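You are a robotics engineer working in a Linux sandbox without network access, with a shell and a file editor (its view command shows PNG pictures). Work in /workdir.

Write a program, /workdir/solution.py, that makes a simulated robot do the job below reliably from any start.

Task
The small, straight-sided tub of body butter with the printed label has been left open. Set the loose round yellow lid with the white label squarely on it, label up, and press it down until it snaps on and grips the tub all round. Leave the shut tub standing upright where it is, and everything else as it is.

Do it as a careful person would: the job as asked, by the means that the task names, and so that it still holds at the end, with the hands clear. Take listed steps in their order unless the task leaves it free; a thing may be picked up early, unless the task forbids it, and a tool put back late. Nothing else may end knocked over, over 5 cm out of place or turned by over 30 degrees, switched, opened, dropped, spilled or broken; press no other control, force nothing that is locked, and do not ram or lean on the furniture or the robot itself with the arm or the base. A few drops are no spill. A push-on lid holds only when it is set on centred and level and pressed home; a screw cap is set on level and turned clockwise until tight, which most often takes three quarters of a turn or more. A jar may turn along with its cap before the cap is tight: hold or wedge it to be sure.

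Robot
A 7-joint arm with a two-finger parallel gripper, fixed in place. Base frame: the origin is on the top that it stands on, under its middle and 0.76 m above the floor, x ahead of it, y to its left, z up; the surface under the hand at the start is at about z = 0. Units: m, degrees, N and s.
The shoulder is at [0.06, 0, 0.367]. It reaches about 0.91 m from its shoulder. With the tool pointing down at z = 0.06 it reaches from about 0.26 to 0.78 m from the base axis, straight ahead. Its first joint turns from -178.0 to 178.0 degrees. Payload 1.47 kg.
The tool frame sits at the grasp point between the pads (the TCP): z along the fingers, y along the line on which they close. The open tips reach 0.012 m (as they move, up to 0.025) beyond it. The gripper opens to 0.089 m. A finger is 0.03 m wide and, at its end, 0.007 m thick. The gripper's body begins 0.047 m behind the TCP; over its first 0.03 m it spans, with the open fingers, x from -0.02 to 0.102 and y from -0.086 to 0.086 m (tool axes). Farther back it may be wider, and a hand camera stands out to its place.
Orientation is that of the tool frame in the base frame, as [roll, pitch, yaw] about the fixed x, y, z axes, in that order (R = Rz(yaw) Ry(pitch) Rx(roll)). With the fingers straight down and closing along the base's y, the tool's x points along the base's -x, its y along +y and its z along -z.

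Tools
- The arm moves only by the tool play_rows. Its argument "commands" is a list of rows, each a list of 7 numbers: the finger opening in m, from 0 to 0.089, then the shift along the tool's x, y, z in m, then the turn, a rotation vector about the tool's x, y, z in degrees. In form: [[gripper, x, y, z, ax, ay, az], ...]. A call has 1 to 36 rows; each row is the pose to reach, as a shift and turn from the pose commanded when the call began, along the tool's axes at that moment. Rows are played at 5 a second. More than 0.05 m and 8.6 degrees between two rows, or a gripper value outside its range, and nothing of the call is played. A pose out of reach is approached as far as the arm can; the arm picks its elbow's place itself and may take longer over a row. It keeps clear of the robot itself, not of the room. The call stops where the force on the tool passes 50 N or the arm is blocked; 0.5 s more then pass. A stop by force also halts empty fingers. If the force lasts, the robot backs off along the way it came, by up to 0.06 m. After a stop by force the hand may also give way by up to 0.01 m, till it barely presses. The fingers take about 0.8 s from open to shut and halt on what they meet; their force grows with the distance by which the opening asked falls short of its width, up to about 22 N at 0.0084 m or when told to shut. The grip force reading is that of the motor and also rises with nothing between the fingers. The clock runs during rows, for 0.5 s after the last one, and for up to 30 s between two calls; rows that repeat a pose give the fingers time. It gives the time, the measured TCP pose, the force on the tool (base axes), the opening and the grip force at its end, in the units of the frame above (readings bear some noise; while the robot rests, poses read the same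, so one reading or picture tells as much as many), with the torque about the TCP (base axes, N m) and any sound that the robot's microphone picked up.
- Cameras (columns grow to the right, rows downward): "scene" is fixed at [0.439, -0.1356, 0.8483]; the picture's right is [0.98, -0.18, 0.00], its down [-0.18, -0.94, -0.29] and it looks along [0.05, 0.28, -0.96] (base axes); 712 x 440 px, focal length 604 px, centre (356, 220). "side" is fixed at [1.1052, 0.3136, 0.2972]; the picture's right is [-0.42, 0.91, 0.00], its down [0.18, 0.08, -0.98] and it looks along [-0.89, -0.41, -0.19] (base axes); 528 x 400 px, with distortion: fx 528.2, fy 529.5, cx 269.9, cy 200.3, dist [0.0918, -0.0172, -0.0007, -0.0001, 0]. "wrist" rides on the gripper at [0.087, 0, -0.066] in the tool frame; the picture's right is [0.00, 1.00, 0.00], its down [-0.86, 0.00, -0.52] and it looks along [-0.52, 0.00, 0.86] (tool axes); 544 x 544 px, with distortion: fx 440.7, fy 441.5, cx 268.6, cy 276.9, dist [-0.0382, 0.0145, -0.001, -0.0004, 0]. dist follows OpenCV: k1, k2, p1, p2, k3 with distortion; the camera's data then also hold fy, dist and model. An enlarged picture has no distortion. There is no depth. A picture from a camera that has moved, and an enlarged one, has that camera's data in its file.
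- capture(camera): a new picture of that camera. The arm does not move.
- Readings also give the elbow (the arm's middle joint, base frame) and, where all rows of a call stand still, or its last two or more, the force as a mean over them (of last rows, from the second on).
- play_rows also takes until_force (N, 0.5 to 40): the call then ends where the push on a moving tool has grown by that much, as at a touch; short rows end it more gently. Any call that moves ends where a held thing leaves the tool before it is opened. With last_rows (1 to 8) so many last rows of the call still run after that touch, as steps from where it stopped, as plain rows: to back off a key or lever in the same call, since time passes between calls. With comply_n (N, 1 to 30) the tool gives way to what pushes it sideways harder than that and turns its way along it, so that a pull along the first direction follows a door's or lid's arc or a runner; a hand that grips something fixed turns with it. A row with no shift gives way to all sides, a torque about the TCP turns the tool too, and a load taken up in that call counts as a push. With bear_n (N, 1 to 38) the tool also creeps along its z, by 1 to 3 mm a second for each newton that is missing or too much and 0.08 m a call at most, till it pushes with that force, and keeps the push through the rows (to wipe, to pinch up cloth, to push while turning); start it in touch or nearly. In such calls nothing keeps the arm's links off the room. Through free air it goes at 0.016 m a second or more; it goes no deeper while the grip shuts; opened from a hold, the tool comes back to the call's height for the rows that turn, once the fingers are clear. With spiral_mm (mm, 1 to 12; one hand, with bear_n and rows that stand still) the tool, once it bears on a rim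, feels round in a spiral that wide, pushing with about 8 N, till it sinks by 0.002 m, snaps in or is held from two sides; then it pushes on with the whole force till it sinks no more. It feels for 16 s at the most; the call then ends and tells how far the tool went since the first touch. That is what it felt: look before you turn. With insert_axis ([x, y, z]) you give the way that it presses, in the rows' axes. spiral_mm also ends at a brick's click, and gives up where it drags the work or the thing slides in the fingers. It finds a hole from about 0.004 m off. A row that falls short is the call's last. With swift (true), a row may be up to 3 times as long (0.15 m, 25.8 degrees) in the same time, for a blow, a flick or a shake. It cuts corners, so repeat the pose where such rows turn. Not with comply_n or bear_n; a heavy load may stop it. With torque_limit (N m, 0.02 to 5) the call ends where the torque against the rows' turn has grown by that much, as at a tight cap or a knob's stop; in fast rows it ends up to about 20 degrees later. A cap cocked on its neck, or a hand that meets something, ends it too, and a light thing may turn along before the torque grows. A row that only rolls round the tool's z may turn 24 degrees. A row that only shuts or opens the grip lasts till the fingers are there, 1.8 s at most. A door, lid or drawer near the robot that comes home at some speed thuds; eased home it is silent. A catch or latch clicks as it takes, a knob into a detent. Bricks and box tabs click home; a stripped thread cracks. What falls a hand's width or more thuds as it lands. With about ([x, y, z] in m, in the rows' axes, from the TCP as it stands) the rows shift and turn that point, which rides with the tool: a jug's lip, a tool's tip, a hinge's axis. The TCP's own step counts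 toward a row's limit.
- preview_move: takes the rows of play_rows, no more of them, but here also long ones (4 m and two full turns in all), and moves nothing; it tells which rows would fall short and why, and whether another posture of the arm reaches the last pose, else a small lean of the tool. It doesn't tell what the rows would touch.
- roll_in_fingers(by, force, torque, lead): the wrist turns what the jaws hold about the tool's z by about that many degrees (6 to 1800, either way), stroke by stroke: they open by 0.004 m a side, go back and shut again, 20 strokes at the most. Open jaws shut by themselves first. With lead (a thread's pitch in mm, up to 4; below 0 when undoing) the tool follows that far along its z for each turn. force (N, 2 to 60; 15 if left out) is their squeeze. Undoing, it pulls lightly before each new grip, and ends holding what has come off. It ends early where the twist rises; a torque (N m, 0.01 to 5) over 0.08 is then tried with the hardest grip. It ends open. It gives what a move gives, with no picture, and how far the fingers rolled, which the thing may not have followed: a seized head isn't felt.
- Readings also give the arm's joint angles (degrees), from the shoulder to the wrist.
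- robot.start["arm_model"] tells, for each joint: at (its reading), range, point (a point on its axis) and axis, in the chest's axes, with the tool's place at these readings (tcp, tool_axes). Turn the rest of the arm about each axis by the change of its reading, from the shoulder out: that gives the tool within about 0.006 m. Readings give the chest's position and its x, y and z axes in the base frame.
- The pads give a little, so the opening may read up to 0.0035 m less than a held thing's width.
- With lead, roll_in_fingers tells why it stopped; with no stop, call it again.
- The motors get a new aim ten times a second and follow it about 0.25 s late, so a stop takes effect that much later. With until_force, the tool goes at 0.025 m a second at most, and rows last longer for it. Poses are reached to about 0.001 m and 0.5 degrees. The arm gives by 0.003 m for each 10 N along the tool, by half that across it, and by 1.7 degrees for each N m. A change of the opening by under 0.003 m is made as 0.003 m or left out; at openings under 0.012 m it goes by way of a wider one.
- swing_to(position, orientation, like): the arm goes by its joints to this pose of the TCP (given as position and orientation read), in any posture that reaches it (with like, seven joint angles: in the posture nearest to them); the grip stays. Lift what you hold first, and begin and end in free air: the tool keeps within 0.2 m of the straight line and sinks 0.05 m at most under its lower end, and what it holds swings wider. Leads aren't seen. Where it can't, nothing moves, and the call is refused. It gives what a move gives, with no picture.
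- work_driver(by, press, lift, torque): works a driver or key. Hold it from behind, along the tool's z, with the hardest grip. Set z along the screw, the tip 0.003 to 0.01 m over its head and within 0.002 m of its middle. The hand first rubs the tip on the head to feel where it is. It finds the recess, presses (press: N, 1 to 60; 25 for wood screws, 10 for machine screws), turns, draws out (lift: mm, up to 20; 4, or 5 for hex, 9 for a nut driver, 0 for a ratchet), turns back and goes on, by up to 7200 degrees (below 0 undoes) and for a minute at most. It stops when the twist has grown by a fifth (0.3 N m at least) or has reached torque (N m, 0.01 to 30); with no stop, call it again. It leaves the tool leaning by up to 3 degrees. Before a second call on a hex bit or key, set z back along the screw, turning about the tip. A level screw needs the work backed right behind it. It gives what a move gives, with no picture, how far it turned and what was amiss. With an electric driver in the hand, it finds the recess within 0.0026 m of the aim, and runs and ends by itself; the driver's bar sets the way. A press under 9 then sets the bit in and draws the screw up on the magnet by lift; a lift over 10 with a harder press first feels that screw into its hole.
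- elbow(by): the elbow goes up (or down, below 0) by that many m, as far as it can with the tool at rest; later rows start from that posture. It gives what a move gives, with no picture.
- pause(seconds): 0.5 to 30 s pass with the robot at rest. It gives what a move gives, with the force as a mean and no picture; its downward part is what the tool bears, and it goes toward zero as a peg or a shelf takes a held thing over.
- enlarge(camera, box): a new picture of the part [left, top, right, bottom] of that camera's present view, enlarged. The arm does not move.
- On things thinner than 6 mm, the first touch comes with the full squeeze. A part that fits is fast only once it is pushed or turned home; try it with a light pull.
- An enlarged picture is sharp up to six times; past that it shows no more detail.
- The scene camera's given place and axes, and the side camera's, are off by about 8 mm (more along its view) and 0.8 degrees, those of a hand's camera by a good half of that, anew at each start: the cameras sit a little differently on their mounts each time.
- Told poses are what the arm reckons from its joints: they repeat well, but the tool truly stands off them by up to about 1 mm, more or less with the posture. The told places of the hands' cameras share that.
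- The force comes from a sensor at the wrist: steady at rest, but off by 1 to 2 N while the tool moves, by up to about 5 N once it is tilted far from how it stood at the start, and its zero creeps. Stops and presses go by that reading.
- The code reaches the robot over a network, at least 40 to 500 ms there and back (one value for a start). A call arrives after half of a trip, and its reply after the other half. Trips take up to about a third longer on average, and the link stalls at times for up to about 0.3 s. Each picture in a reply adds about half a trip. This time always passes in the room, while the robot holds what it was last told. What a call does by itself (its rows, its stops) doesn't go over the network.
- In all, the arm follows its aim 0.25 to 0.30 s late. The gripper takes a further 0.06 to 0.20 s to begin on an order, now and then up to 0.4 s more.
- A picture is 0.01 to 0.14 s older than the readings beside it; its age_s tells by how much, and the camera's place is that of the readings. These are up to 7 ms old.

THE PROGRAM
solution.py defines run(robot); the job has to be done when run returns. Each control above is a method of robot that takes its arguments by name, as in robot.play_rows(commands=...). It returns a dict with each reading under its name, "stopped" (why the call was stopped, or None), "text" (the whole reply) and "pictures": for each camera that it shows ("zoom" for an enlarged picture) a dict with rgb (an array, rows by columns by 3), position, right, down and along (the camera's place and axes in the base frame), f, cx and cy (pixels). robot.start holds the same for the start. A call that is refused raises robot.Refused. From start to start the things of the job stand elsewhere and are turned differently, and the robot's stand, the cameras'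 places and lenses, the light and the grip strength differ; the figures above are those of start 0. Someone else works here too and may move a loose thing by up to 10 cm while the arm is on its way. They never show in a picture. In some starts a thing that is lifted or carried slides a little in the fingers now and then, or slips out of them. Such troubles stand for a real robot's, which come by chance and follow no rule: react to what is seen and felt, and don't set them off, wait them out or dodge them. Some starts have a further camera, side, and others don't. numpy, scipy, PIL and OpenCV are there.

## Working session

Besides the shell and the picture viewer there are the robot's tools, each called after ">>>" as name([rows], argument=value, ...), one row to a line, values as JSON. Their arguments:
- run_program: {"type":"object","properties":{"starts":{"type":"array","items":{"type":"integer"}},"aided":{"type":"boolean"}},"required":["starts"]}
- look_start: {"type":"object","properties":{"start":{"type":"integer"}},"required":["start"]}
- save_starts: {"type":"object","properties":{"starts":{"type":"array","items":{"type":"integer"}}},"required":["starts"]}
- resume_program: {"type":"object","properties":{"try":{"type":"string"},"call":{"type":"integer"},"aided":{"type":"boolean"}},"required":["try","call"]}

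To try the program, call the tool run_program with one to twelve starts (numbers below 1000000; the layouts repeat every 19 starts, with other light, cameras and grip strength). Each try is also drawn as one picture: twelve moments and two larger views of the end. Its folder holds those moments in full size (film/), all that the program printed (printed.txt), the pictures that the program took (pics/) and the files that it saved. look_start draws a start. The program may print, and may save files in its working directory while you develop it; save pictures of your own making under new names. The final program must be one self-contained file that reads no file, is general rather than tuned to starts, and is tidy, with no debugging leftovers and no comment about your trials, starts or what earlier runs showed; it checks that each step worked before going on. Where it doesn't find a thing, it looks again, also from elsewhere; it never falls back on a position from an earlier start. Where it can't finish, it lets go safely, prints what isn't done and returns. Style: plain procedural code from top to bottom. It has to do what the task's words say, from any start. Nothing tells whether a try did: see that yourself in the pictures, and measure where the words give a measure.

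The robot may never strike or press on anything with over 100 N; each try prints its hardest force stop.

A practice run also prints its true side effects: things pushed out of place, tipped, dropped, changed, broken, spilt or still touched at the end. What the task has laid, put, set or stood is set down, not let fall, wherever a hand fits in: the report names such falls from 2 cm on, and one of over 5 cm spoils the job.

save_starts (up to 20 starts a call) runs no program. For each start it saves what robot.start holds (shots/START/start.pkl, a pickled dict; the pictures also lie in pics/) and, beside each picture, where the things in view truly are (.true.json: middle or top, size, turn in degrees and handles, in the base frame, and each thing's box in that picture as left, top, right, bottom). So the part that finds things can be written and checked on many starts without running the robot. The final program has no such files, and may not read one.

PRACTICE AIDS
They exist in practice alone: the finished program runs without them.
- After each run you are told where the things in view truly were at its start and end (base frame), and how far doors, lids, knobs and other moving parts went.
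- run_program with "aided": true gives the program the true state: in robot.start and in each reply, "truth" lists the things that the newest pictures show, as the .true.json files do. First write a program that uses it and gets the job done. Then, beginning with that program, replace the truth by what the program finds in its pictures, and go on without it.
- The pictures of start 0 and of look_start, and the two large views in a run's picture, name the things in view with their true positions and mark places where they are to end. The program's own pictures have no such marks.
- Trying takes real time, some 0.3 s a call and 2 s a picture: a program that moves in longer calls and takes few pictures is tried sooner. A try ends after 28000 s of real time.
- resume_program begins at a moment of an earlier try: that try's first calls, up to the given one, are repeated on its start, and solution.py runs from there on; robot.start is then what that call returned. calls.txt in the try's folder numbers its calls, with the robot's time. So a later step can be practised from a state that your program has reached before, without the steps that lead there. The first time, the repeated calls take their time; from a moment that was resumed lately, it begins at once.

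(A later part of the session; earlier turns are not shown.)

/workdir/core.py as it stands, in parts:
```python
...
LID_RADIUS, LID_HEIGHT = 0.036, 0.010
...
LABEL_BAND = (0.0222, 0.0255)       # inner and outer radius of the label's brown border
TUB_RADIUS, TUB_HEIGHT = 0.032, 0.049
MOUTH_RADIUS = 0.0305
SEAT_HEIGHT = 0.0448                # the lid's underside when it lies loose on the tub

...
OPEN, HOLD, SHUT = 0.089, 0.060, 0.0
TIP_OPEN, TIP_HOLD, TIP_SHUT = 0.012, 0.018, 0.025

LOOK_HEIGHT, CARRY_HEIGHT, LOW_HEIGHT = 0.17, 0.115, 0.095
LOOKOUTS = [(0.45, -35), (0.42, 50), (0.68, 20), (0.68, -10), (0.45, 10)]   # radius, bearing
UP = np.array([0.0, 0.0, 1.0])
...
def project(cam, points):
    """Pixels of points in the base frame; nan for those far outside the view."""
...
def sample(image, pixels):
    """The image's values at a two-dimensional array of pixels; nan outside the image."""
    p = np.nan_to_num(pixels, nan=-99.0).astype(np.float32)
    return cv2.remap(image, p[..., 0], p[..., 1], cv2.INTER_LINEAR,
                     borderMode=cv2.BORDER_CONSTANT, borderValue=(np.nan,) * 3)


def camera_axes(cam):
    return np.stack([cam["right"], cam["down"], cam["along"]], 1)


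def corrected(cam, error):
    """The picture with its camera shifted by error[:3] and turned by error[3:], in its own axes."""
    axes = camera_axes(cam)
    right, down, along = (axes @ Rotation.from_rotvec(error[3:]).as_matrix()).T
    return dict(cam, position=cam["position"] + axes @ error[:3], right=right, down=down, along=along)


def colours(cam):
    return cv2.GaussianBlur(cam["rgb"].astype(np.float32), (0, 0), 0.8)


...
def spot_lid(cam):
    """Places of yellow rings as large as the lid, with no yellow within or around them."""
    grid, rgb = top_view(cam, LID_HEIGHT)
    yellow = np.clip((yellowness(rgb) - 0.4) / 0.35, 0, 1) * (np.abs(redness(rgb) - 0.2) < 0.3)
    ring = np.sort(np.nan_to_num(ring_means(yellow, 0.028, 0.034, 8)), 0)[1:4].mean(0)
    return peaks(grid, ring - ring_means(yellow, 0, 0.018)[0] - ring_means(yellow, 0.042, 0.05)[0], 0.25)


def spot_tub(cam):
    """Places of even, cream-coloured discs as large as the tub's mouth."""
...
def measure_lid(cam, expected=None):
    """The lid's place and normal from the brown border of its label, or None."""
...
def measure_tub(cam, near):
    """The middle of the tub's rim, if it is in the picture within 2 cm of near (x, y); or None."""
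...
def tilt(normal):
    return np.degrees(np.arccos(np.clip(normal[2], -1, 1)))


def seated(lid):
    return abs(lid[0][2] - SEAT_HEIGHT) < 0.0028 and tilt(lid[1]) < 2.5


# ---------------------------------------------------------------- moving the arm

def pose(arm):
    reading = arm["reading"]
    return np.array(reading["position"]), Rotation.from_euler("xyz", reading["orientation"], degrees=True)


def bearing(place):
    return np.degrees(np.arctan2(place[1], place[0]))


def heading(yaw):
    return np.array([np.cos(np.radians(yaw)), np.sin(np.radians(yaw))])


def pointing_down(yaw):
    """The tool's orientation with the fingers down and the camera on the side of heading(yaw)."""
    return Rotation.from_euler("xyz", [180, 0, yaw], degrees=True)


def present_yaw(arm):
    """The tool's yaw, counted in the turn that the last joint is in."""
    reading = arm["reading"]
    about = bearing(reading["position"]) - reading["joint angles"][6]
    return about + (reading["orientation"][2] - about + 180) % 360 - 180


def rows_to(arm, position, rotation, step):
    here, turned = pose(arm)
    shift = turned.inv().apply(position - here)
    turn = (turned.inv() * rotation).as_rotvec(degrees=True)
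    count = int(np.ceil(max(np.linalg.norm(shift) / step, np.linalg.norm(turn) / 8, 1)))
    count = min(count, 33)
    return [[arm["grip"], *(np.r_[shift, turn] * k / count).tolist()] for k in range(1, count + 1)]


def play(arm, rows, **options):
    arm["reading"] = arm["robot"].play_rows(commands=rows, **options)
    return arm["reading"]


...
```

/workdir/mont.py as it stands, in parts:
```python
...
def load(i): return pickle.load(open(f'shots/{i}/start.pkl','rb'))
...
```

```bash
cd /workdir && cp core.py core_v1.py && python3 - <<'E'
s=open('core.py').read()
head=s[:s.index("# ---------------------------------------------------------------- moving the arm")]
head=head.replace("TUB_RADIUS, TUB_HEIGHT = 0.032, 0.049\nMOUTH_RADIUS = 0.0305\n","TUB_HEIGHT, MOUTH_RADIUS = 0.049, 0.0305\n")
head=head.replace("LOOK_HEIGHT, CARRY_HEIGHT, LOW_HEIGHT = 0.17, 0.115, 0.095\n","CARRY_HEIGHT, LOOK_HEIGHT, SEARCH_HEIGHT = 0.105, 0.17, 0.28\n")
tail='''# ---------------------------------------------------------------- moving the arm

def pose(arm):
    reading = arm["reading"]
    return np.array(reading["position"]), Rotation.from_euler("xyz", reading["orientation"], degrees=True)


def bearing(place):
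    return np.degrees(np.arctan2(place[1], place[0]))


def heading(yaw):
    return np.array([np.cos(np.radians(yaw)), np.sin(np.radians(yaw))])


def pointing_down(yaw):
    """The tool's orientation with the fingers down and the camera on the side of heading(yaw)."""
    return Rotation.from_euler("xyz", [180, 0, yaw], degrees=True)


def present_yaw(arm):
    """The tool's yaw, counted in the turn that the last joint is in."""
    reading = arm["reading"]
    about = bearing(reading["position"]) - reading["joint angles"][6]
    return about + (reading["orientation"][2] - about + 180) % 360 - 180


def play(arm, rows, **options):
    arm["reading"] = arm["robot"].play_rows(commands=rows, **options)


def go(arm, position, rotation=None, step=0.03, **options):
    """Move straight, by step a row, and come to rest; tell whether the tool got there unhindered."""
    here, turned = pose(arm)
    shift = turned.inv().apply(position - here)
    turn = np.zeros(3) if rotation is None else (turned.inv() * rotation).as_rotvec(degrees=True)
    count = int(np.clip(np.ceil(max(np.linalg.norm(shift) / step, np.linalg.norm(turn) / 8)), 1, 34))
    rows = [[arm["grip"], *(np.r_[shift, turn] * k / count).tolist()] for k in range(1, count + 1)]
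    play(arm, rows + rows[-1:] * 2, **options)
    return not arm["reading"]["stopped"] and np.linalg.norm(pose(arm)[0] - position) < 0.005


def rise_to(arm, z):
    here = pose(arm)[0]
    if here[2] < z - 0.003:
        go(arm, np.r_[here[:2], z], step=0.015)


def sink_to(arm, z, step, force):
    """Go straight down till the push has grown by force; tell whether the tool met something."""
    go(arm, np.r_[pose(arm)[0][:2], z], step=step, until_force=force)
    return bool(arm["reading"]["stopped"])


def travel(arm, xy, z, yaw):
    """Go round the robot's column to a place, fingers down; tell whether the tool got there."""
    rise_to(arm, min(z, CARRY_HEIGHT))
    here = pose(arm)[0]
    start = np.array([np.hypot(*here[:2]), bearing(here), here[2], present_yaw(arm)])
    change = np.array([np.hypot(*xy[:2]), bearing(xy), z, yaw]) - start
    legs = int(np.ceil(max(abs(change[1]) / 35, abs(change[3]) / 100, 1)))
    for leg in range(1, legs + 1):
        radius, angle, height, turn = start + change * leg / legs
        arrived = go(arm, np.r_[radius * heading(angle), height], pointing_down(turn))
    return arrived


def set_grip(arm, opening):
    if arm["grip"] != opening:
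        arm["grip"] = opening
        play(arm, [[opening, 0, 0, 0, 0, 0, 0]] * 2)


def holding(arm):
    return arm["grip"] == HOLD and arm["reading"]["opening"] > HOLD + 0.003


def upward_force(arm):
    arm["reading"] = arm["robot"].pause(seconds=1.0)
    return arm["reading"].get("mean force", arm["reading"]["force"])[2]


def look(arm, camera="wrist"):
    picture = arm["robot"].capture(camera=camera)["pictures"][camera]
    return corrected(picture, arm["camera error"]) if camera == "wrist" else picture


# ---------------------------------------------------------------- finding the things

def likely_places(arm, name, spot):
    """Where a thing was last seen, then whatever the cameras show of it from ever new lookouts."""
    if arm[name] is not None:
        yield arm[name]
    for lookout in ["here", "higher"] + LOOKOUTS:
        if lookout == "higher":
            rise_to(arm, SEARCH_HEIGHT)
        elif lookout != "here":
            travel(arm, lookout[0] * heading(lookout[1]), SEARCH_HEIGHT, lookout[1])
        for picture in [look(arm), look(arm, "scene")]:
            yield from spot(picture)


def find_lid(arm):
    """Bring the hand over the lid and return the lid's place and normal."""
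    for place in likely_places(arm, "lid", spot_lid):
        travel(arm, place, LOOK_HEIGHT, bearing(place))
        lid = measure_lid(look(arm))
        if lid:
            arm["lid"] = lid[0][:2]
            return lid
    raise RuntimeError("the lid is nowhere to be seen with its label up")


def find_tub(arm):
    """Bring the hand beside the open tub and return the middle of its rim."""
    for place in likely_places(arm, "tub", spot_tub):
        for z in [CARRY_HEIGHT, LOOK_HEIGHT] if holding(arm) else [LOOK_HEIGHT]:
            travel(arm, place - 0.045 * heading(bearing(place)), z, bearing(place))
            picture = look(arm)
            for near in spot_tub(picture) + [place]:
                tub = measure_tub(picture, near)
                if tub is not None:
                    arm["tub"] = tub[:2]
                    return tub
    raise RuntimeError("the open tub is nowhere to be seen")


def calibrate(arm):
    """Work out how the hand's camera sits on its mount from views of the lid lying on the table."""
    def misfit(x, views):
        terms = [x[:3] / 0.008, x[3:6] / 0.01]
        for cam, (place, normal) in views:
            true = corrected(cam, x[:6])
            turn = camera_axes(true) @ camera_axes(cam).T
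            terms.append((true["position"] + turn @ (place - cam["position"]) - [*x[6:], 0]) / 0.0003)
            terms.append((turn @ normal)[:2] / 0.003)
        return np.concatenate(terms)

    for _ in range(4):
        place = find_lid(arm)[0]
        views = []
        for turn, z in [(45, 0.13), (-45, 0.13), (0, 0.15), (0, 0.085)]:
            travel(arm, place, z, bearing(place) + turn)
            picture = look(arm)
            lid = measure_lid(picture)
            if not lid or np.linalg.norm(lid[0] - place) > 0.03:
                break
            views.append((picture, lid))
        else:
            fit = least_squares(misfit, np.r_[np.zeros(6), place[:2]], x_scale=0.001, args=(views,))
            if np.abs(fit.fun).max() < 5:
                arm["camera error"], arm["free place"] = fit.x[:6], fit.x[6:]
                return
    raise RuntimeError("the views of the lid do not agree with each other")


# ---------------------------------------------------------------- the steps of the job

def grasp_yaws(arm, cam, lid):
    """Yaws for taking the lid, those with the most room for fingers and camera first."""
    place, normal = lid
    along, across = np.meshgrid(np.linspace(-0.02, 0.02, 15), np.linspace(0.043, 0.064, 8))
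    along, across = np.vstack([along, along]), np.vstack([across, -across])
    yaws = bearing(place) + np.arange(-90, 91, 15)
    image, patches = np.log(colours(cam) + 20), []
    for yaw in yaws:
        xy = place[:2] + along[..., None] * heading(yaw) + across[..., None] * heading(yaw + 90)
        patches.append(sample(image, project(cam, np.dstack([xy, np.zeros_like(along)]))))
    bare = np.nanmedian(np.reshape(patches, (-1, 3)), 0)
    costs = []
    for yaw, patch in zip(yaws, patches):
        cost = np.mean(np.abs(patch - bare).max(-1) > 0.25) + abs(yaw - bearing(place)) / 2000
        cost += 5 * abs(normal[:2] @ heading(yaw + 90))
        if place[2] < TUB_HEIGHT - 0.015:
            for part in (0.06 * heading(yaw + 90), 0.06 * heading(yaw - 90), 0.05 * heading(yaw)):
                cost += 20 * max(0, 0.075 - np.linalg.norm(place[:2] + part - arm["tub"]))
        costs.append(cost)
    return yaws[np.argsort(costs)]


def straddle_lid(arm, lid, yaw):
    """Lower the open fingers on both sides of the lid; tell whether it is between them."""
    if not travel(arm, lid[0], max(lid[0][2] + 0.05, 0.09), yaw):
        return False
    seen = measure_lid(look(arm))
    if not seen or np.linalg.norm(seen[0] - lid[0]) > 0.008:
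        return False
    grasp = np.r_[seen[0][:2], max(seen[0][2], 0) + TIP_HOLD + 0.001]
    for gap, step in [(0.015, 0.004), (0, 0.0015)]:
        if not go(arm, grasp + gap * UP, pointing_down(yaw), step, until_force=4):
            return False
    seen = measure_lid(look(arm), seen)
    return bool(seen) and np.linalg.norm(seen[0][:2] - pose(arm)[0][:2]) < 0.005


def pick_lid(arm, lid):
    """Take the lid by its edge and lift it."""
    yaws = grasp_yaws(arm, look(arm), lid)
    yaw = next((y for y in yaws if all(abs(y - bad) > 20 for bad in arm["bad yaws"])), yaws[0])
    arm["bad yaws"].append(yaw)
    if straddle_lid(arm, lid, yaw):
        set_grip(arm, HOLD)
    if holding(arm):
        arm["bad yaws"].clear()
        rise_to(arm, CARRY_HEIGHT)


def put_lid_back(arm):
    """Lay the held lid on the table where it first lay."""
    travel(arm, arm["free place"], CARRY_HEIGHT, bearing(arm["free place"]))
    sink_to(arm, TIP_HOLD + 0.001, 0.003, 12)
    set_grip(arm, OPEN)
    arm["lid"] = arm["free place"]


def aim_lid(arm, lid, place, normal):
    """The tool's pose that brings the held lid to this place and normal."""
    here, turned = pose(arm)
    turn = Rotation.align_vectors([normal], [lid[1]])[0]
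    return place - turn.apply(lid[0] - here), turn * turned


def set_lid_on(arm):
    """Set the held lid on the tub, and let go of it if it is seated.

    The lid fits more closely than the arm can aim. So its far edge is dipped beyond the rim and
    drawn back against the tub, which centres the two, and only then is it lowered level.
    """
    tub = find_tub(arm)
    lid = measure_lid(look(arm))
    if holding(arm) and (not lid or tilt(lid[1]) > 20):
        put_lid_back(arm)
    if not holding(arm):
        return
    go(arm, *aim_lid(arm, lid, tub + 0.035 * UP, UP), step=0.015)
    picture = look(arm)
    lid, tub = measure_lid(picture), measure_tub(picture, tub)
    if not holding(arm) or not lid or tub is None:
        return
    arm["lid"] = tub[:2]
    ahead = np.r_[heading(present_yaw(arm)), 0]
    dipped = UP + 0.11 * ahead
    path = [(0.0025, 0.008, dipped, 0.004), (0.0025, 0.0005, dipped, 0.0006),
            (-0.002, 0.0005, dipped, 0.0006), (-0.003, SEAT_HEIGHT - TUB_HEIGHT, UP, 0.0004)]
    poses = [(*aim_lid(arm, lid, tub + out * ahead + up * UP, normal), step) for out, up, normal, step in path]
    for position, rotation, step in poses:
        go(arm, position, rotation, step, until_force=3)
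    lid = measure_lid(look(arm))
    if lid and seated(lid):
        set_grip(arm, OPEN)


def press_lid(arm, lid, force):
    """Press the lid's middle with the shut fingertips; tell whether it was pressed."""
    touch = lid[0] + (LID_HEIGHT + TIP_SHUT) * UP
    set_grip(arm, SHUT)
    go(arm, touch + 0.015 * UP, pointing_down(present_yaw(arm)), step=0.015)
    go(arm, touch + 0.003 * UP, step=0.002, until_force=3)
    seen = measure_lid(look(arm), lid)
    centred = bool(seen) and seated(seen) and np.linalg.norm(seen[0][:2] - pose(arm)[0][:2]) < 0.003
    pressed = centred and sink_to(arm, touch[2] - 0.013, 0.0005, force)
    go(arm, touch + 0.03 * UP, step=0.008)
    set_grip(arm, OPEN)
    return pressed


def lid_holds(arm):
    """Pull lightly at the lid; tell whether the tub's weight comes with it."""
    lid = measure_lid(look(arm))
    if not lid or not seated(lid) or not straddle_lid(arm, lid, present_yaw(arm)):
        return False
    unloaded = upward_force(arm)
    set_grip(arm, HOLD)
    here = pose(arm)[0]
    go(arm, here + 0.004 * UP, step=0.002)
    weight = unloaded - upward_force(arm)
    sink_to(arm, here[2] - 0.001, 0.0006, 4)
    set_grip(arm, OPEN)
    print(f"At a light pull the lid bears {weight:.1f} N.")
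    return weight > 0.9


def shut_tub(arm):
    calibrate(arm)
    find_tub(arm)
    force = 20
    for _ in range(20):
        if holding(arm):
            set_lid_on(arm)
            continue
        set_grip(arm, OPEN)
        lid = find_lid(arm)
        if not seated(lid):
            pick_lid(arm, lid)
        elif press_lid(arm, lid, force):
            if lid_holds(arm) and seated(find_lid(arm)):
                return
            force = 30
    raise RuntimeError("the lid would not go on and hold")


def run(robot):
    scene = robot.start["pictures"]["scene"]
    arm = {"robot": robot, "reading": robot.start, "grip": OPEN, "camera error": np.zeros(6),
           "lid": next(iter(spot_lid(scene)), None), "tub": next(iter(spot_tub(scene)), None),
           "bad yaws": []}
    try:
        shut_tub(arm)
        print("Done: the lid is snapped onto the tub.")
    except (RuntimeError, robot.Refused) as trouble:
        print(f"Not done: the tub is not shut, because {trouble}.")
        if holding(arm):
            put_lid_back(arm)
        set_grip(arm, OPEN)
        rise_to(arm, LOOK_HEIGHT)
'''
open('core.py','w').write(head+tail)
E
cat core.py devtail.py > solution.py; python3 -c "import core"
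cat > summ.py <<'E'
import pickle,sys,glob,numpy as np,os
def tt(r):
    t={x['name']:x for x in r.get('truth',[]) if x['name']=='body butter' or (x['name']=='lid' and x['size'][0]>0.06)}
    return t
for d in sorted(sum((glob.glob(f'runs/{a}*') for a in sys.argv[1:]),[]),key=lambda s:int(s.split('start')[1])):
    if not os.path.exists(d+'/log.pkl'): continue
    L=pickle.load(open(d+'/log.pkl','rb'))
    seq=[]
    for n,who,o,r in L:
        w=who.split('>')[0]
        for key in ('put_lid_back','likely_places'):
            if key in who: w=key
        w={'calibrate':'C','find_tub':'T','find_lid':'L','pick_lid':'P','set_lid_on':'S','press_lid':'Pr','lid_holds':'H','likely_places':'search','put_lid_back':'BACK'}.get(w,'')
        if w and (not seq or seq[-1]!=w): seq.append(w)
        if r.get('heard'): seq.append('<%s>'%r['heard']); seq.append(w)
    ns=sum(1 for n,who,o,r in L if who=='set_lid_on>look')
    print(os.path.basename(d),len(L),' '.join(seq),'| S looks',ns)
E
```

```text
(no output)
```

>>> run_program(starts=[9,10,11,12,13,14,15,16], aided=true)

```text
start 9: the program ran to its end; ended at 97 s after 61 calls; force stops 0; side effects: none; picture: runs/013_start9/film.png
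truly, at the start (base frame, m): body butter middle [0.31, 0.071, 0.025], turned 98.0 degrees; sponge middle [0.424, -0.17, 0.013]; highlighter middle [0.288, -0.139, 0.008], turned -43.0 degrees; highlighter middle [0.266, -0.125, 0.008], turned -48.0 degrees; highlighter middle [0.243, -0.11, 0.008], turned -53.0 degrees; green highlighter cap middle [0.257, -0.172, 0.007], turned -43.0 degrees; pink highlighter cap middle [0.231, -0.155, 0.007], turned -48.0 degrees; yellow highlighter cap middle [0.207, -0.137, 0.007], turned -53.0 degrees; face cloth middle [0.603, -0.326, 0.003], its own corners [[0.777, -0.321, 0.007], [0.613, -0.16, 0.003], [0.445, -0.326, 0.004], [0.61, -0.487, 0.003]], 100% lying open; small white dish middle [0.271, -0.323, 0.015], turned 135.0 degrees; white earphone case lid middle [0.124, -0.194, 0.021], turned to -0.0 degrees (shut 0.0, open 115.0); white earphone case middle [0.124, -0.194, 0.007], turned 160.0 degrees
truly, at the end (base frame, m): body butter middle [0.308, 0.069, 0.025], turned 98.0 degrees; lid middle [0.308, 0.069, 0.048], turned 90.0 degrees; highlighter middle [0.243, -0.11, 0.008], turned -53.0 degrees; highlighter middle [0.266, -0.125, 0.008], turned -48.0 degrees; highlighter middle [0.288, -0.139, 0.008], turned -43.0 degrees; yellow highlighter cap middle [0.207, -0.137, 0.007], turned -53.0 degrees; pink highlighter cap middle [0.231, -0.155, 0.007], turned -48.0 degrees; green highlighter cap middle [0.257, -0.172, 0.007], turned -43.0 degrees; sponge middle [0.424, -0.17, 0.013]; white earphone case lid middle [0.124, -0.194, 0.021], turned to -0.0 degrees (shut 0.0, open 115.0); white earphone case middle [0.124, -0.194, 0.007], turned 160.0 degrees; small white dish middle [0.271, -0.323, 0.015],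 turned 135.0 degrees; yellow duck figure middle [0.067, -0.262, 0.028], turned 165.0 degrees
truly, parts that move: white earphone case lid turns from 0 (shut) to 115 (open) degrees: -0 at the start, -0 to -0 on the way, -0 at the end
At a light pull the lid bears 1.7 N.
Done: the lid is snapped onto the tub.

start 10: the program ran to its end; ended at 98 s after 60 calls; force stops 0; side effects: none; picture: runs/013_start10/film.png
truly, at the start (base frame, m): body butter middle [0.451, 0.083, 0.025], turned 113.0 degrees; glue bottle cap middle [0.243, 0.538, 0.164], turned 20.0 degrees; glue bottle middle [0.243, 0.538, 0.125], turned 20.0 degrees; white earphone case lid middle [0.325, 0.4, 0.021], turned to -0.0 degrees (shut 0.0, open 115.0); lilac pill case lid middle [0.322, 0.548, 0.062], turned to -0.0 degrees (shut 0.0, open 115.0); cream pot lid middle [0.243, 0.538, 0.075], turned 0.0 degrees; white earphone case middle [0.325, 0.4, 0.007], turned 25.0 degrees; yellow duck figure middle [0.317, 0.488, 0.028], turned 30.0 degrees; lilac pill case middle [0.322, 0.548, 0.049], turned 6.0 degrees; yellow highlighter cap middle [0.307, 0.301, 0.007], turned 172.0 degrees; pink keepsake box lid middle [0.327, 0.548, 0.038], turned to -0.0 degrees (shut 0.0, open 115.0); pink highlighter cap middle [0.277, 0.296, 0.007], turned 177.0 degrees; green highlighter cap middle [0.247, 0.29, 0.007], turned -178.0 degrees; highlighter middle [0.3, 0.256, 0.008], turned 172.0 degrees; panda figure middle [0.413, 0.539, 0.039], turned 0.0 degrees; cream-collared pot middle [0.243, 0.538, 0.038], turned 0.0 degrees
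truly, at the end (base frame, m): body butter middle [0.45, 0.084, 0.025], turned 113.0 degrees; lid middle [0.45, 0.084, 0.048], turned 9.0 degrees; highlighter middle [0.3, 0.256, 0.008], turned 172.0 degrees; highlighter middle [0.274, 0.25, 0.008], turned 177.0 degrees; highlighter middle [0.248, 0.244, 0.008], turned -178.0 degrees; yellow highlighter cap middle [0.307, 0.301, 0.007], turned 172.0 degrees; pink highlighter cap middle [0.277, 0.296, 0.007], turned 177.0 degrees; green highlighter cap middle [0.247, 0.29, 0.007], turned -178.0 degrees; sponge middle [0.13, 0.17, 0.013]; white earphone case lid middle [0.325, 0.4, 0.021], turned to -0.0 degrees (shut 0.0, open 115.0); white earphone case middle [0.325, 0.4, 0.007], turned 25.0 degrees
truly, parts that move: white earphone case lid turns from 0 (shut) to 115 (open) degrees: -0 at the start, -0 to -0 on the way, -0 at the end; lilac pill case lid turns from 0 (shut) to 115 (open) degrees: -0 at the start, -0 to -0 on the way, -0 at the end; pink keepsake box lid turns from 0 (shut) to 115 (open) degrees: -0 at the start, -0 to -0 on the way, -0 at the end
At a light pull the lid bears 1.7 N.
Done: the lid is snapped onto the tub.

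start 11: the program ran to its end; ended at 95 s after 60 calls; force stops 0; side effects: none; picture: runs/013_start11/film.png
truly, at the start (base frame, m): body butter middle [0.384, 0.111, 0.025], turned -38.0 degrees; lid middle [0.5, 0.02, 0.005], turned 0.0 degrees
truly, at the end (base frame, m): body butter middle [0.381, 0.111, 0.025], turned -37.0 degrees; lid middle [0.381, 0.111, 0.048], turned 14.0 degrees; highlighter middle [0.25, 0.256, 0.008], turned 172.0 degrees; highlighter middle [0.224, 0.25, 0.008], turned 177.0 degrees; highlighter middle [0.198, 0.244, 0.008], turned -178.0 degrees; yellow highlighter cap middle [0.257, 0.301, 0.007], turned 172.0 degrees; pink highlighter cap middle [0.227, 0.296, 0.007], turned 177.0 degrees; green highlighter cap middle [0.197, 0.29, 0.007], turned -178.0 degrees; white earphone case lid middle [0.275, 0.4, 0.021], turned to -0.0 degrees (shut 0.0, open 115.0); sponge middle [0.08, 0.17, 0.013]; white earphone case middle [0.275, 0.4, 0.007], turned 25.0 degrees; yellow duck figure middle [0.267, 0.488, 0.028], turned 30.0 degrees
truly, parts that move: white earphone case lid turns from 0 (shut) to 115 (open) degrees: -0 at the start, -0 to -0 on the way, -0 at the end; pink keepsake box lid turns from 0 (shut) to 115 (open) degrees: -0 at the start, -0 to -0 on the way, -0 at the end
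At a light pull the lid bears 1.8 N.
Done: the lid is snapped onto the tub.

start 12: the program ran to its end; ended at 212 s after 100 calls; force stops 0; side effects: none; picture: runs/013_start12/film.png
truly, at the start (base frame, m): body butter middle [0.638, 0.329, 0.025], turned 150.0 degrees; lid middle [0.6, 0.02, 0.005], turned 0.0 degrees
truly, at the end (base frame, m): body butter middle [0.638, 0.33, 0.025], turned 150.0 degrees; lid middle [0.638, 0.33, 0.048], turned -7.0 degrees; crusted cream lip oil cap middle [0.815, 0.309, 0.008], turned 171.0 degrees; crusted cream lip oil middle [0.819, 0.333, 0.008], turned 171.0 degrees; crusted white lip tint cap middle [0.834, 0.311, 0.006], turned 172.0 degrees; long red black-cap lip gloss cap middle [0.858, 0.315, 0.008], turned 173.0 degrees; short pink black-cap lip gloss cap middle [0.872, 0.298, 0.008], turned 173.0 degrees; pink-cap lip gloss cap middle [0.89, 0.284, 0.007], turned 176.0 degrees; white earphone case lid middle [0.375, 0.4, 0.021], turned to -0.0 degrees (shut 0.0, open 115.0); panda figure middle [0.463, 0.539, 0.039], turned 0.0 degrees; white earphone case middle [0.375, 0.4, 0.007], turned 25.0 degrees; yellow highlighter cap middle [0.357, 0.301, 0.007], turned 172.0 degrees; highlighter middle [0.35, 0.256, 0.008], turned 172.0 degrees; yellow duck figure middle [0.367, 0.488, 0.028], turned 30.0 degrees; pink highlighter cap middle [0.327, 0.296, 0.007], turned 177.0 degrees; lilac pill case lid middle [0.372, 0.548, 0.062], turned to -0.0 degrees (shut 0.0, open 115.0)
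truly, parts that move: white earphone case lid turns from 0 (shut) to 115 (open) degrees: -0 at the start, -0 to -0 on the way, -0 at the end; lilac pill case lid turns from 0 (shut) to 115 (open) degrees: -0 at the start, -0 to -0 on the way, -0 at the end
At a light pull the lid bears 1.8 N.
Done: the lid is snapped onto the tub.

start 13: the program ran to its end; ended at 115 s after 60 calls; force stops 0; side effects: none; picture: runs/013_start13/film.png
truly, at the start (base frame, m): body butter middle [0.496, 0.262, 0.025], turned -177.0 degrees; glue bottle cap middle [0.293, 0.538, 0.164], turned 20.0 degrees; black felt pen cap middle [0.181, 0.54, 0.114], turned 0.0 degrees; red felt pen cap middle [0.181, 0.551, 0.114], turned 0.0 degrees; lid middle [0.06, 0.52, 0.128], turned 15.0 degrees; green felt pen cap middle [0.181, 0.562, 0.114], turned 0.0 degrees; glue bottle middle [0.293, 0.538, 0.125], turned 20.0 degrees; small white dish middle [0.18, 0.439, 0.015], turned 0.0 degrees; green highlighter cap middle [0.297, 0.29, 0.007], turned -178.0 degrees; cream pot lid middle [0.293, 0.538, 0.075], turned 0.0 degrees; felt pen middle [0.21, 0.54, 0.065], turned 0.0 degrees; pink highlighter cap middle [0.327, 0.296, 0.007], turned 177.0 degrees; felt pen middle [0.21, 0.551, 0.065], turned 0.0 degrees; blue-collared pen pot middle [0.218, 0.538, 0.048], turned 0.0 degrees; highlighter middle [0.298, 0.244, 0.008], turned -178.0 degrees; felt pen middle [0.21, 0.562, 0.065], turned 0.0 degrees
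truly, at the end (base frame, m): body butter middle [0.495, 0.261, 0.025], turned -177.0 degrees; lid middle [0.495, 0.261, 0.048], turned 25.0 degrees; yellow highlighter cap middle [0.357, 0.301, 0.007], turned 172.0 degrees; highlighter middle [0.35, 0.256, 0.008], turned 172.0 degrees; pink highlighter cap middle [0.327, 0.296, 0.007], turned 177.0 degrees; white earphone case lid middle [0.375, 0.4, 0.021], turned to -0.0 degrees (shut 0.0, open 115.0); highlighter middle [0.324, 0.25, 0.008], turned 177.0 degrees; white earphone case middle [0.375, 0.4, 0.007], turned 25.0 degrees; highlighter middle [0.298, 0.244, 0.008], turned -178.0 degrees; green highlighter cap middle [0.297, 0.29, 0.007], turned -178.0 degrees; yellow duck figure middle [0.367, 0.488, 0.028], turned 30.0 degrees; panda figure middle [0.463, 0.539, 0.039], turned 0.0 degrees; lilac pill case lid middle [0.372, 0.548, 0.062], turned to -0.0 degrees (shut 0.0, open 115.0); lilac pill case middle [0.372, 0.548, 0.049], turned 6.0 degrees; pink keepsake box lid middle [0.377, 0.548, 0.038], turned to -0.0 degrees (shut 0.0, open 115.0); glue bottle cap middle [0.293, 0.538, 0.164], turned 20.0 degrees
truly, parts that move: white earphone case lid turns from 0 (shut) to 115 (open) degrees: -0 at the start, -0 to -0 on the way, -0 at the end; lilac pill case lid turns from 0 (shut) to 115 (open) degrees: -0 at the start, -0 to -0 on the way, -0 at the end; pink keepsake box lid turns from 0 (shut) to 115 (open) degrees: -0 at the start, -0 to -0 on the way, -0 at the end
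At a light pull the lid bears 1.8 N.
Done: the lid is snapped onto the tub.

start 14: the program ran to its end; ended at 457 s after 201 calls; force stops 0; side effects: none; picture: runs/013_start14/film.png
truly, at the start (base frame, m): body butter middle [0.557, 0.335, 0.025], turned -28.0 degrees; lid middle [0.55, 0.02, 0.005], turned 0.0 degrees; highlighter middle [0.3, 0.256, 0.008], turned 172.0 degrees; highlighter middle [0.274, 0.25, 0.008], turned 177.0 degrees; highlighter middle [0.248, 0.244, 0.008], turned -178.0 degrees
truly, at the end (base frame, m): body butter middle [0.561, 0.336, 0.025], turned -27.0 degrees; lid middle [0.561, 0.336, 0.048], turned 87.0 degrees; crusted cream lip oil cap middle [0.765, 0.309, 0.008], turned 171.0 degrees; crusted cream lip oil middle [0.769, 0.333, 0.008], turned 171.0 degrees; crusted white lip tint cap middle [0.784, 0.311, 0.006], turned 172.0 degrees; crusted white lip tint middle [0.788, 0.337, 0.006], turned 172.0 degrees; white earphone case lid middle [0.325, 0.4, 0.021], turned to -0.0 degrees (shut 0.0, open 115.0); panda figure middle [0.413, 0.539, 0.039], turned 0.0 degrees; white earphone case middle [0.325, 0.4, 0.007], turned 25.0 degrees; long red black-cap lip gloss cap middle [0.808, 0.315, 0.008], turned 173.0 degrees; yellow highlighter cap middle [0.307, 0.301, 0.007], turned 172.0 degrees; long red black-cap lip gloss middle [0.811, 0.34, 0.008], turned 173.0 degrees; short pink black-cap lip gloss cap middle [0.822, 0.298, 0.008], turned 173.0 degrees; short pink black-cap lip gloss middle [0.825, 0.322, 0.008], turned 173.0 degrees; highlighter middle [0.3, 0.256, 0.008], turned 172.0 degrees; yellow duck figure middle [0.317, 0.488, 0.028], turned 30.0 degrees
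truly, parts that move: white earphone case lid turns from 0 (shut) to 115 (open) degrees: -0 at the start, -0 to -0 on the way, -0 at the end; lilac pill case lid turns from 0 (shut) to 115 (open) degrees: -0 at the start, -0 to -0 on the way, -0 at the end
At a light pull the lid bears 1.6 N.
Done: the lid is snapped onto the tub.

start 15: the program ran to its end; ended at 110 s after 60 calls; force stops 0; side effects: none; picture: runs/013_start15/film.png
truly, at the start (base frame, m): body butter middle [0.396, 0.042, 0.025], turned -122.0 degrees; lid middle [0.233, 0.163, 0.005], turned 135.0 degrees
truly, at the end (base frame, m): body butter middle [0.394, 0.042, 0.025], turned -122.0 degrees; lid middle [0.394, 0.042, 0.048], turned 62.0 degrees; highlighter middle [0.243, -0.181, 0.008], turned -53.0 degrees; highlighter middle [0.266, -0.195, 0.008], turned -48.0 degrees; highlighter middle [0.288, -0.21, 0.008], turned -43.0 degrees; sponge middle [0.424, -0.24, 0.013]; yellow highlighter cap middle [0.207, -0.208, 0.007], turned -53.0 degrees
truly, parts that move: white earphone case lid turns from 0 (shut) to 115 (open) degrees: -0 at the start, -0 to -0 on the way, -0 at the end
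At a light pull the lid bears 1.9 N.
Done: the lid is snapped onto the tub.

start 16: the program ran to its end; ended at 470 s after 227 calls; force stops 0; side effects: none; picture: runs/013_start16/film.png
truly, at the start (base frame, m): body butter middle [0.674, 0.148, 0.025], turned -58.0 degrees; glue bottle cap middle [0.293, 0.488, 0.164], turned 20.0 degrees; green highlighter cap middle [0.297, 0.24, 0.007], turned -178.0 degrees; pink highlighter cap middle [0.327, 0.246, 0.007], turned 177.0 degrees; glue bottle middle [0.293, 0.488, 0.125], turned 20.0 degrees; highlighter middle [0.298, 0.194, 0.008], turned -178.0 degrees; highlighter middle [0.324, 0.2, 0.008], turned 177.0 degrees; yellow highlighter cap middle [0.357, 0.251, 0.007], turned 172.0 degrees; black felt pen cap middle [0.181, 0.49, 0.114], turned 0.0 degrees; highlighter middle [0.35, 0.206, 0.008], turned 172.0 degrees; white earphone case lid middle [0.375, 0.35, 0.021], turned to -0.0 degrees (shut 0.0, open 115.0); red felt pen cap middle [0.181, 0.501, 0.114], turned 0.0 degrees; small white dish middle [0.18, 0.374, 0.015], turned 0.0 degrees; cream pot lid middle [0.293, 0.488, 0.075], turned 0.0 degrees; green felt pen cap middle [0.181, 0.512, 0.114], turned 0.0 degrees; white earphone case middle [0.375, 0.35, 0.007], turned 25.0 degrees
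truly, at the end (base frame, m): body butter middle [0.673, 0.146, 0.025], turned -58.0 degrees; lid middle [0.673, 0.146, 0.048], turned 15.0 degrees; crusted cream lip oil cap middle [0.815, 0.259, 0.008], turned 171.0 degrees; crusted white lip tint cap middle [0.834, 0.261, 0.006], turned 172.0 degrees; crusted cream lip oil middle [0.819, 0.283, 0.008], turned 171.0 degrees; long red black-cap lip gloss cap middle [0.858, 0.265, 0.008], turned 173.0 degrees; short pink black-cap lip gloss cap middle [0.872, 0.248, 0.008], turned 173.0 degrees; crusted white lip tint middle [0.838, 0.287, 0.006], turned 172.0 degrees; pink-cap lip gloss cap middle [0.89, 0.234, 0.007], turned 176.0 degrees; long red black-cap lip gloss middle [0.861, 0.29, 0.008], turned 173.0 degrees; short pink black-cap lip gloss middle [0.875, 0.272, 0.008], turned 173.0 degrees; frosted-cap lip tint cap middle [0.908, 0.253, 0.009], turned 176.0 degrees; pink-cap lip gloss middle [0.892, 0.262, 0.007], turned 176.0 degrees; frosted-cap lip tint middle [0.91, 0.277, 0.009], turned 176.0 degrees; highlighter middle [0.35, 0.206, 0.008], turned 172.0 degrees; yellow highlighter cap middle [0.357, 0.251, 0.007], turned 172.0 degrees
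truly, parts that move: white earphone case lid turns from 0 (shut) to 115 (open) degrees: -0 at the start, -0 to -0 on the way, -0 at the end; lilac pill case lid turns from 0 (shut) to 115 (open) degrees: -0 at the start, -0 to -0 on the way, -0 at the end
Not done: the tub is not shut, because the lid would not go on and hold.
```

```bash
cd /workdir && python3 summ.py 013; cat > show.sh <<'E'
#!/bin/bash
# show.sh run from to
awk -v a=$2 -v b=$3 '{ if ($1 ~ /^[0-9]+$/) n=$1; if (n>=a && n<=b) print }' runs/$1/trace.txt | grep -v ">look " | sed -e "s/{'until_force': \([0-9]*\)}/uf\1/" -e 's/stopped in row \([0-9]*\): the force on the tool changed by as much as was aske/STOP\1/' -e 's/, /,/g' -e 's/>travel>/>t>/' -e 's/measure_//' | cut -c1-${4:-200}
E
chmod +x show.sh; ./show.sh 013_start16 24 75
```

```text
013_start9 61 C T L P S L Pr <snap> Pr H L | S looks 3
013_start10 60 C T L P S L Pr <snap> Pr H L | S looks 3
013_start11 60 C T L P S L Pr <snap> Pr H L | S looks 3
013_start12 100 C T L P S <thud> S L P S L P S L Pr <snap> Pr L Pr H L | S looks 5
013_start13 60 C T L P S L Pr <snap> Pr H L | S looks 3
013_start14 201 C L C T L P S L Pr <snap> Pr L Pr L Pr L Pr L Pr L Pr L Pr L Pr L Pr L Pr L Pr L Pr L Pr L Pr H L | S looks 3
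013_start15 60 C T L P S L Pr <snap> Pr H L | S looks 3
013_start16 227 C L C T L P S L Pr <snap> Pr L Pr L Pr L Pr L Pr L Pr L Pr L Pr L Pr L Pr L Pr L Pr L Pr L Pr L Pr L Pr L Pr L Pr | S looks 3
 24 find_tub>t>go  37.5 [0.6212,0.1401,0.1704] [179.8,-0.2,12.2] [-0.1,-0.1,0.0] 0.0888   b[0.674,0.148,0.025]/0 l[0.6,-0.03,0.005]/0 
       = spot_tub [array([0.672,0.144])]
       = tub [673.99 146.31  49.  ]
 26 find_lid>t>go  40.2 [0.6014,-0.0334,0.1695] [-179.9,0.2,-2.8] [0.0,-0.1,0.2] 0.0888   b[0.674,0.148,0.025]/0 l[0.6,-0.03,0.005]/0 
       = lid [ 5.9916e+02 -3.0590e+01  4.4000e-01] tilt [-0.13  0.14]
       = grasp_yaws [ -3. -18. -33.  12.]
 29 pick_lid>straddle_lid>t>go  42.4 [0.5992,-0.0304,0.0899] [-179.9,0.2,-2.8] [-0.2,-0.2,0.0] 0.0888   b[0.674,0.148,0.025]/0 l[0.6,-0.03,0.005]/0 
       = lid [ 5.992e+02 -3.056e+01 -1.700e-01] tilt [ 0.01 -0.1 ]
 31 pick_lid>straddle_lid>go uf4 46.6 [0.5993,-0.0312,0.0339] [179.9,-0.1,-2.8] [-0.1,0.0,0.4] 0.0888   b[0.674,0.148,0.025]/0 l[0.6,-0.03,0.005]/0 
 32 pick_lid>straddle_lid>go uf4 49.7 [0.5989,-0.0304,0.0193] [179.9,-0.1,-3.3] [0.2,-0.5,0.3] 0.0888   b[0.674,0.148,0.025]/0 l[0.6,-0.03,0.005]/0 
       = lid [ 5.9908e+02 -3.0580e+01  2.1000e-01] tilt [ 0.09 -0.06]
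 34 pick_lid>set_grip  51.5 [0.5988,-0.0304,0.0194] [179.9,-0.1,-3.3] [0.1,0.0,0.6] 0.0716   b[0.674,0.148,0.025]/0 l[0.6,-0.03,0.005]/0 
 35 pick_lid>rise_to>go  53.8 [0.5991,-0.0303,0.1049] [179.9,-0.1,-3.3] [-0.1,0.1,0.3] 0.0716   b[0.674,0.148,0.025]/0 l[0.6,-0.03,0.09]/0 
 36 set_lid_on>find_tub>t>go  56.1 [0.6292,0.1373,0.1053] [179.9,0.1,12.2] [-0.2,-0.3,0.0] 0.0716   b[0.674,0.148,0.025]/0 l[0.63,0.138,0.09]/0 
       = spot_tub [array([0.67 ,0.148])]
       = tub [674.14 146.33  49.  ]
       = lid [629.72 136.31  85.68] tilt [0.33 0.01]
 39 set_lid_on>go  58.7 [0.6733,0.1469,0.1037] [179.9,-0.3,12.2] [-0.1,-0.3,0.0] 0.0716   b[0.674,0.148,0.025]/0 l[0.674,0.148,0.089]/0 
       = lid [673.83 146.58  83.78] tilt [-0.13 -0.06]
       = tub [674.   146.85  49.  ]
 41 set_lid_on>go uf3 61.5 [0.6785,0.1487,0.0768] [179.7,6.1,12.1] [-0.4,-0.1,-0.2] 0.0716   b[0.674,0.148,0.025]/0 l[0.678,0.149,0.062]/6 
 42 set_lid_on>go uf3 65.2 [0.6779,0.1484,0.069] [-179.8,6.2,12.7] [0.0,-0.1,0.0] 0.0716   b[0.674,0.148,0.025]/0 l[0.677,0.149,0.054]/6 
 43 set_lid_on>go uf3 68.0 [0.6736,0.1468,0.0695] [179.7,6.0,12.1] [0.0,0.0,-0.7] 0.0716   b[0.673,0.148,0.025]/0 l[0.673,0.147,0.055]/6 
 44 set_lid_on>go uf3 72.0 [0.6712,0.147,0.0651] [179.9,-0.2,12.2] [0.2,-0.2,0.1] 0.0716   b[0.672,0.147,0.025]/0 l[0.672,0.148,0.05]/0 
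       = lid [672.02 146.52  45.27] tilt [ 0.01 -0.  ]
 46 set_lid_on>set_grip  73.8 [0.6711,0.1469,0.0649] [179.8,-0.2,12.2] [-0.2,-0.2,0.4] 0.0888   b[0.672,0.147,0.025]/0 l[0.672,0.148,0.049]/0 
 47 find_lid>t>rise_to>go  75.5 [0.6709,0.1466,0.1047] [179.8,-0.2,12.1] [-0.2,-0.1,0.1] 0.0888   b[0.672,0.147,0.025]/0 l[0.672,0.148,0.049]/0 
 48 find_lid>t>go  77.2 [0.674,0.1469,0.1706] [-179.7,0.1,12.1] [-0.1,-0.2,0.2] 0.0888   b[0.672,0.147,0.025]/0 l[0.672,0.148,0.049]/0 
       = lid [671.67 146.26  44.68] tilt [-0.04  0.06]
 50 press_lid>set_grip  79.5 [0.674,0.1468,0.1703] [-179.7,0.1,12.1] [-0.1,0.0,0.2] 0.0   b[0.672,0.147,0.025]/0 l[0.672,0.148,0.049]/0 
 51 press_lid>go  81.8 [0.6718,0.1459,0.0948] [179.9,0.2,12.2] [-0.2,-0.3,-0.1] 0.0   b[0.672,0.147,0.025]/0 l[0.672,0.148,0.049]/0 
 52 press_lid>go uf3 84.3 [0.6723,0.1459,0.0824] [179.9,0.1,12.2] [0.0,-0.2,0.3] 0.0   b[0.672,0.147,0.025]/0 l[0.672,0.148,0.049]/0 
       = lid [671.61 146.26  44.61] tilt [0.06 0.03]
 54 press_lid>sink_to>go uf20 92.1 [0.6746,0.1464,0.0769] [179.9,-0.3,12.2] [-3.7,-1.2,14.6] 0.0 snap  b[0.675,0.148,0.025]/0 l[0.675,0.148,0.048]/0 
 55 press_lid>go  94.1 [0.6695,0.1459,0.0995] [179.9,0.0,12.2] [0.1,0.0,0.1] 0.0   b[0.672,0.148,0.025]/0 l[0.672,0.148,0.048]/0 
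 56 press_lid>set_grip  96.2 [0.6695,0.1459,0.0992] [179.9,0.0,12.2] [-0.1,-0.1,0.2] 0.0888   b[0.672,0.148,0.025]/0 l[0.672,0.148,0.048]/0 
 57 find_lid>t>rise_to>go  97.5 [0.6692,0.146,0.1057] [179.9,0.0,12.2] [0.0,-0.2,-0.3] 0.0888   b[0.672,0.148,0.025]/0 l[0.672,0.148,0.048]/0 
 58 find_lid>t>go  99.2 [0.6713,0.1462,0.1697] [179.8,0.0,12.1] [-0.2,0.1,0.4] 0.0888   b[0.672,0.148,0.025]/0 l[0.672,0.148,0.048]/0 
       = lid [671.91 146.25  43.79] tilt [-0.06  0.07]
 60 press_lid>set_grip  101.4 [0.6713,0.1463,0.1695] [179.8,0.0,12.1] [-0.1,0.0,0.0] 0.0   b[0.672,0.148,0.025]/0 l[0.672,0.148,0.048]/0 
 61 press_lid>go  103.7 [0.6724,0.1463,0.0934] [179.9,0.0,12.2] [-0.1,-0.3,0.1] 0.0   b[0.672,0.148,0.025]/0 l[0.672,0.148,0.048]/0 
 62 press_lid>go uf3 106.0 [0.6716,0.1469,0.0823] [179.9,0.0,12.2] [0.1,-0.2,0.5] 0.0   b[0.672,0.148,0.025]/0 l[0.672,0.148,0.048]/0 
       = lid [671.85 146.64  43.4 ] tilt [0.08 0.05]
 64 press_lid>sink_to>go uf20 114.3 [0.6746,0.1472,0.0766] [179.9,-0.3,12.2] [-5.0,-1.0,16.4] 0.0   b[0.675,0.149,0.025]/0 l[0.675,0.149,0.048]/0 
 65 press_lid>go  116.4 [0.669,0.1455,0.0979] [179.9,0.0,12.2] [-0.3,-0.3,-0.1] 0.0   b[0.673,0.148,0.025]/0 l[0.673,0.148,0.048]/0 
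 66 press_lid>set_grip  118.5 [0.669,0.1456,0.0978] [-179.7,0.0,12.2] [0.0,-0.4,0.2] 0.0888   b[0.673,0.148,0.025]/0 l[0.673,0.148,0.048]/0 
 67 find_lid>t>rise_to>go  119.8 [0.6692,0.1457,0.1053] [-179.7,0.0,12.2] [0.3,-0.2,0.0] 0.0888   b[0.673,0.148,0.025]/0 l[0.673,0.148,0.048]/0 
 68 find_lid>t>go  121.5 [0.6717,0.1465,0.1703] [179.7,-0.2,12.1] [0.0,-0.2,0.0] 0.0888   b[0.673,0.148,0.025]/0 l[0.673,0.148,0.048]/0 
       = lid [672.31 146.49  43.23] tilt [0.13 0.09]
 70 press_lid>set_grip  123.9 [0.6717,0.1465,0.1701] [179.7,-0.2,12.1] [0.0,-0.3,0.0] 0.0   b[0.673,0.148,0.025]/0 l[0.673,0.148,0.048]/0 
 71 press_lid>go  126.2 [0.6719,0.1472,0.0929] [180.0,0.1,12.2] [-0.1,-0.4,0.1] 0.0   b[0.673,0.148,0.025]/0 l[0.673,0.148,0.048]/0 
 72 press_lid>go uf3 128.5 [0.6724,0.1464,0.0813] [180.0,0.1,12.2] [0.0,-0.5,0.3] 0.0   b[0.673,0.148,0.025]/0 l[0.673,0.148,0.048]/0 
       = lid [672.49 146.9   43.31] tilt [0.1  0.14]
 74 press_lid>sink_to>go uf20 136.5 [0.6756,0.1471,0.0767] [-179.9,-0.2,12.2] [-4.9,-1.2,16.3] 0.0   b[0.676,0.149,0.025]/0 l[0.677,0.149,0.048]/0 
 75 press_lid>go  138.3 [0.6694,0.1453,0.0962] [-180.0,0.1,12.2] [0.1,-0.2,0.4] 0.0   b[0.674,0.148,0.025]/0 l[0.674,0.148,0.048]/0 
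```

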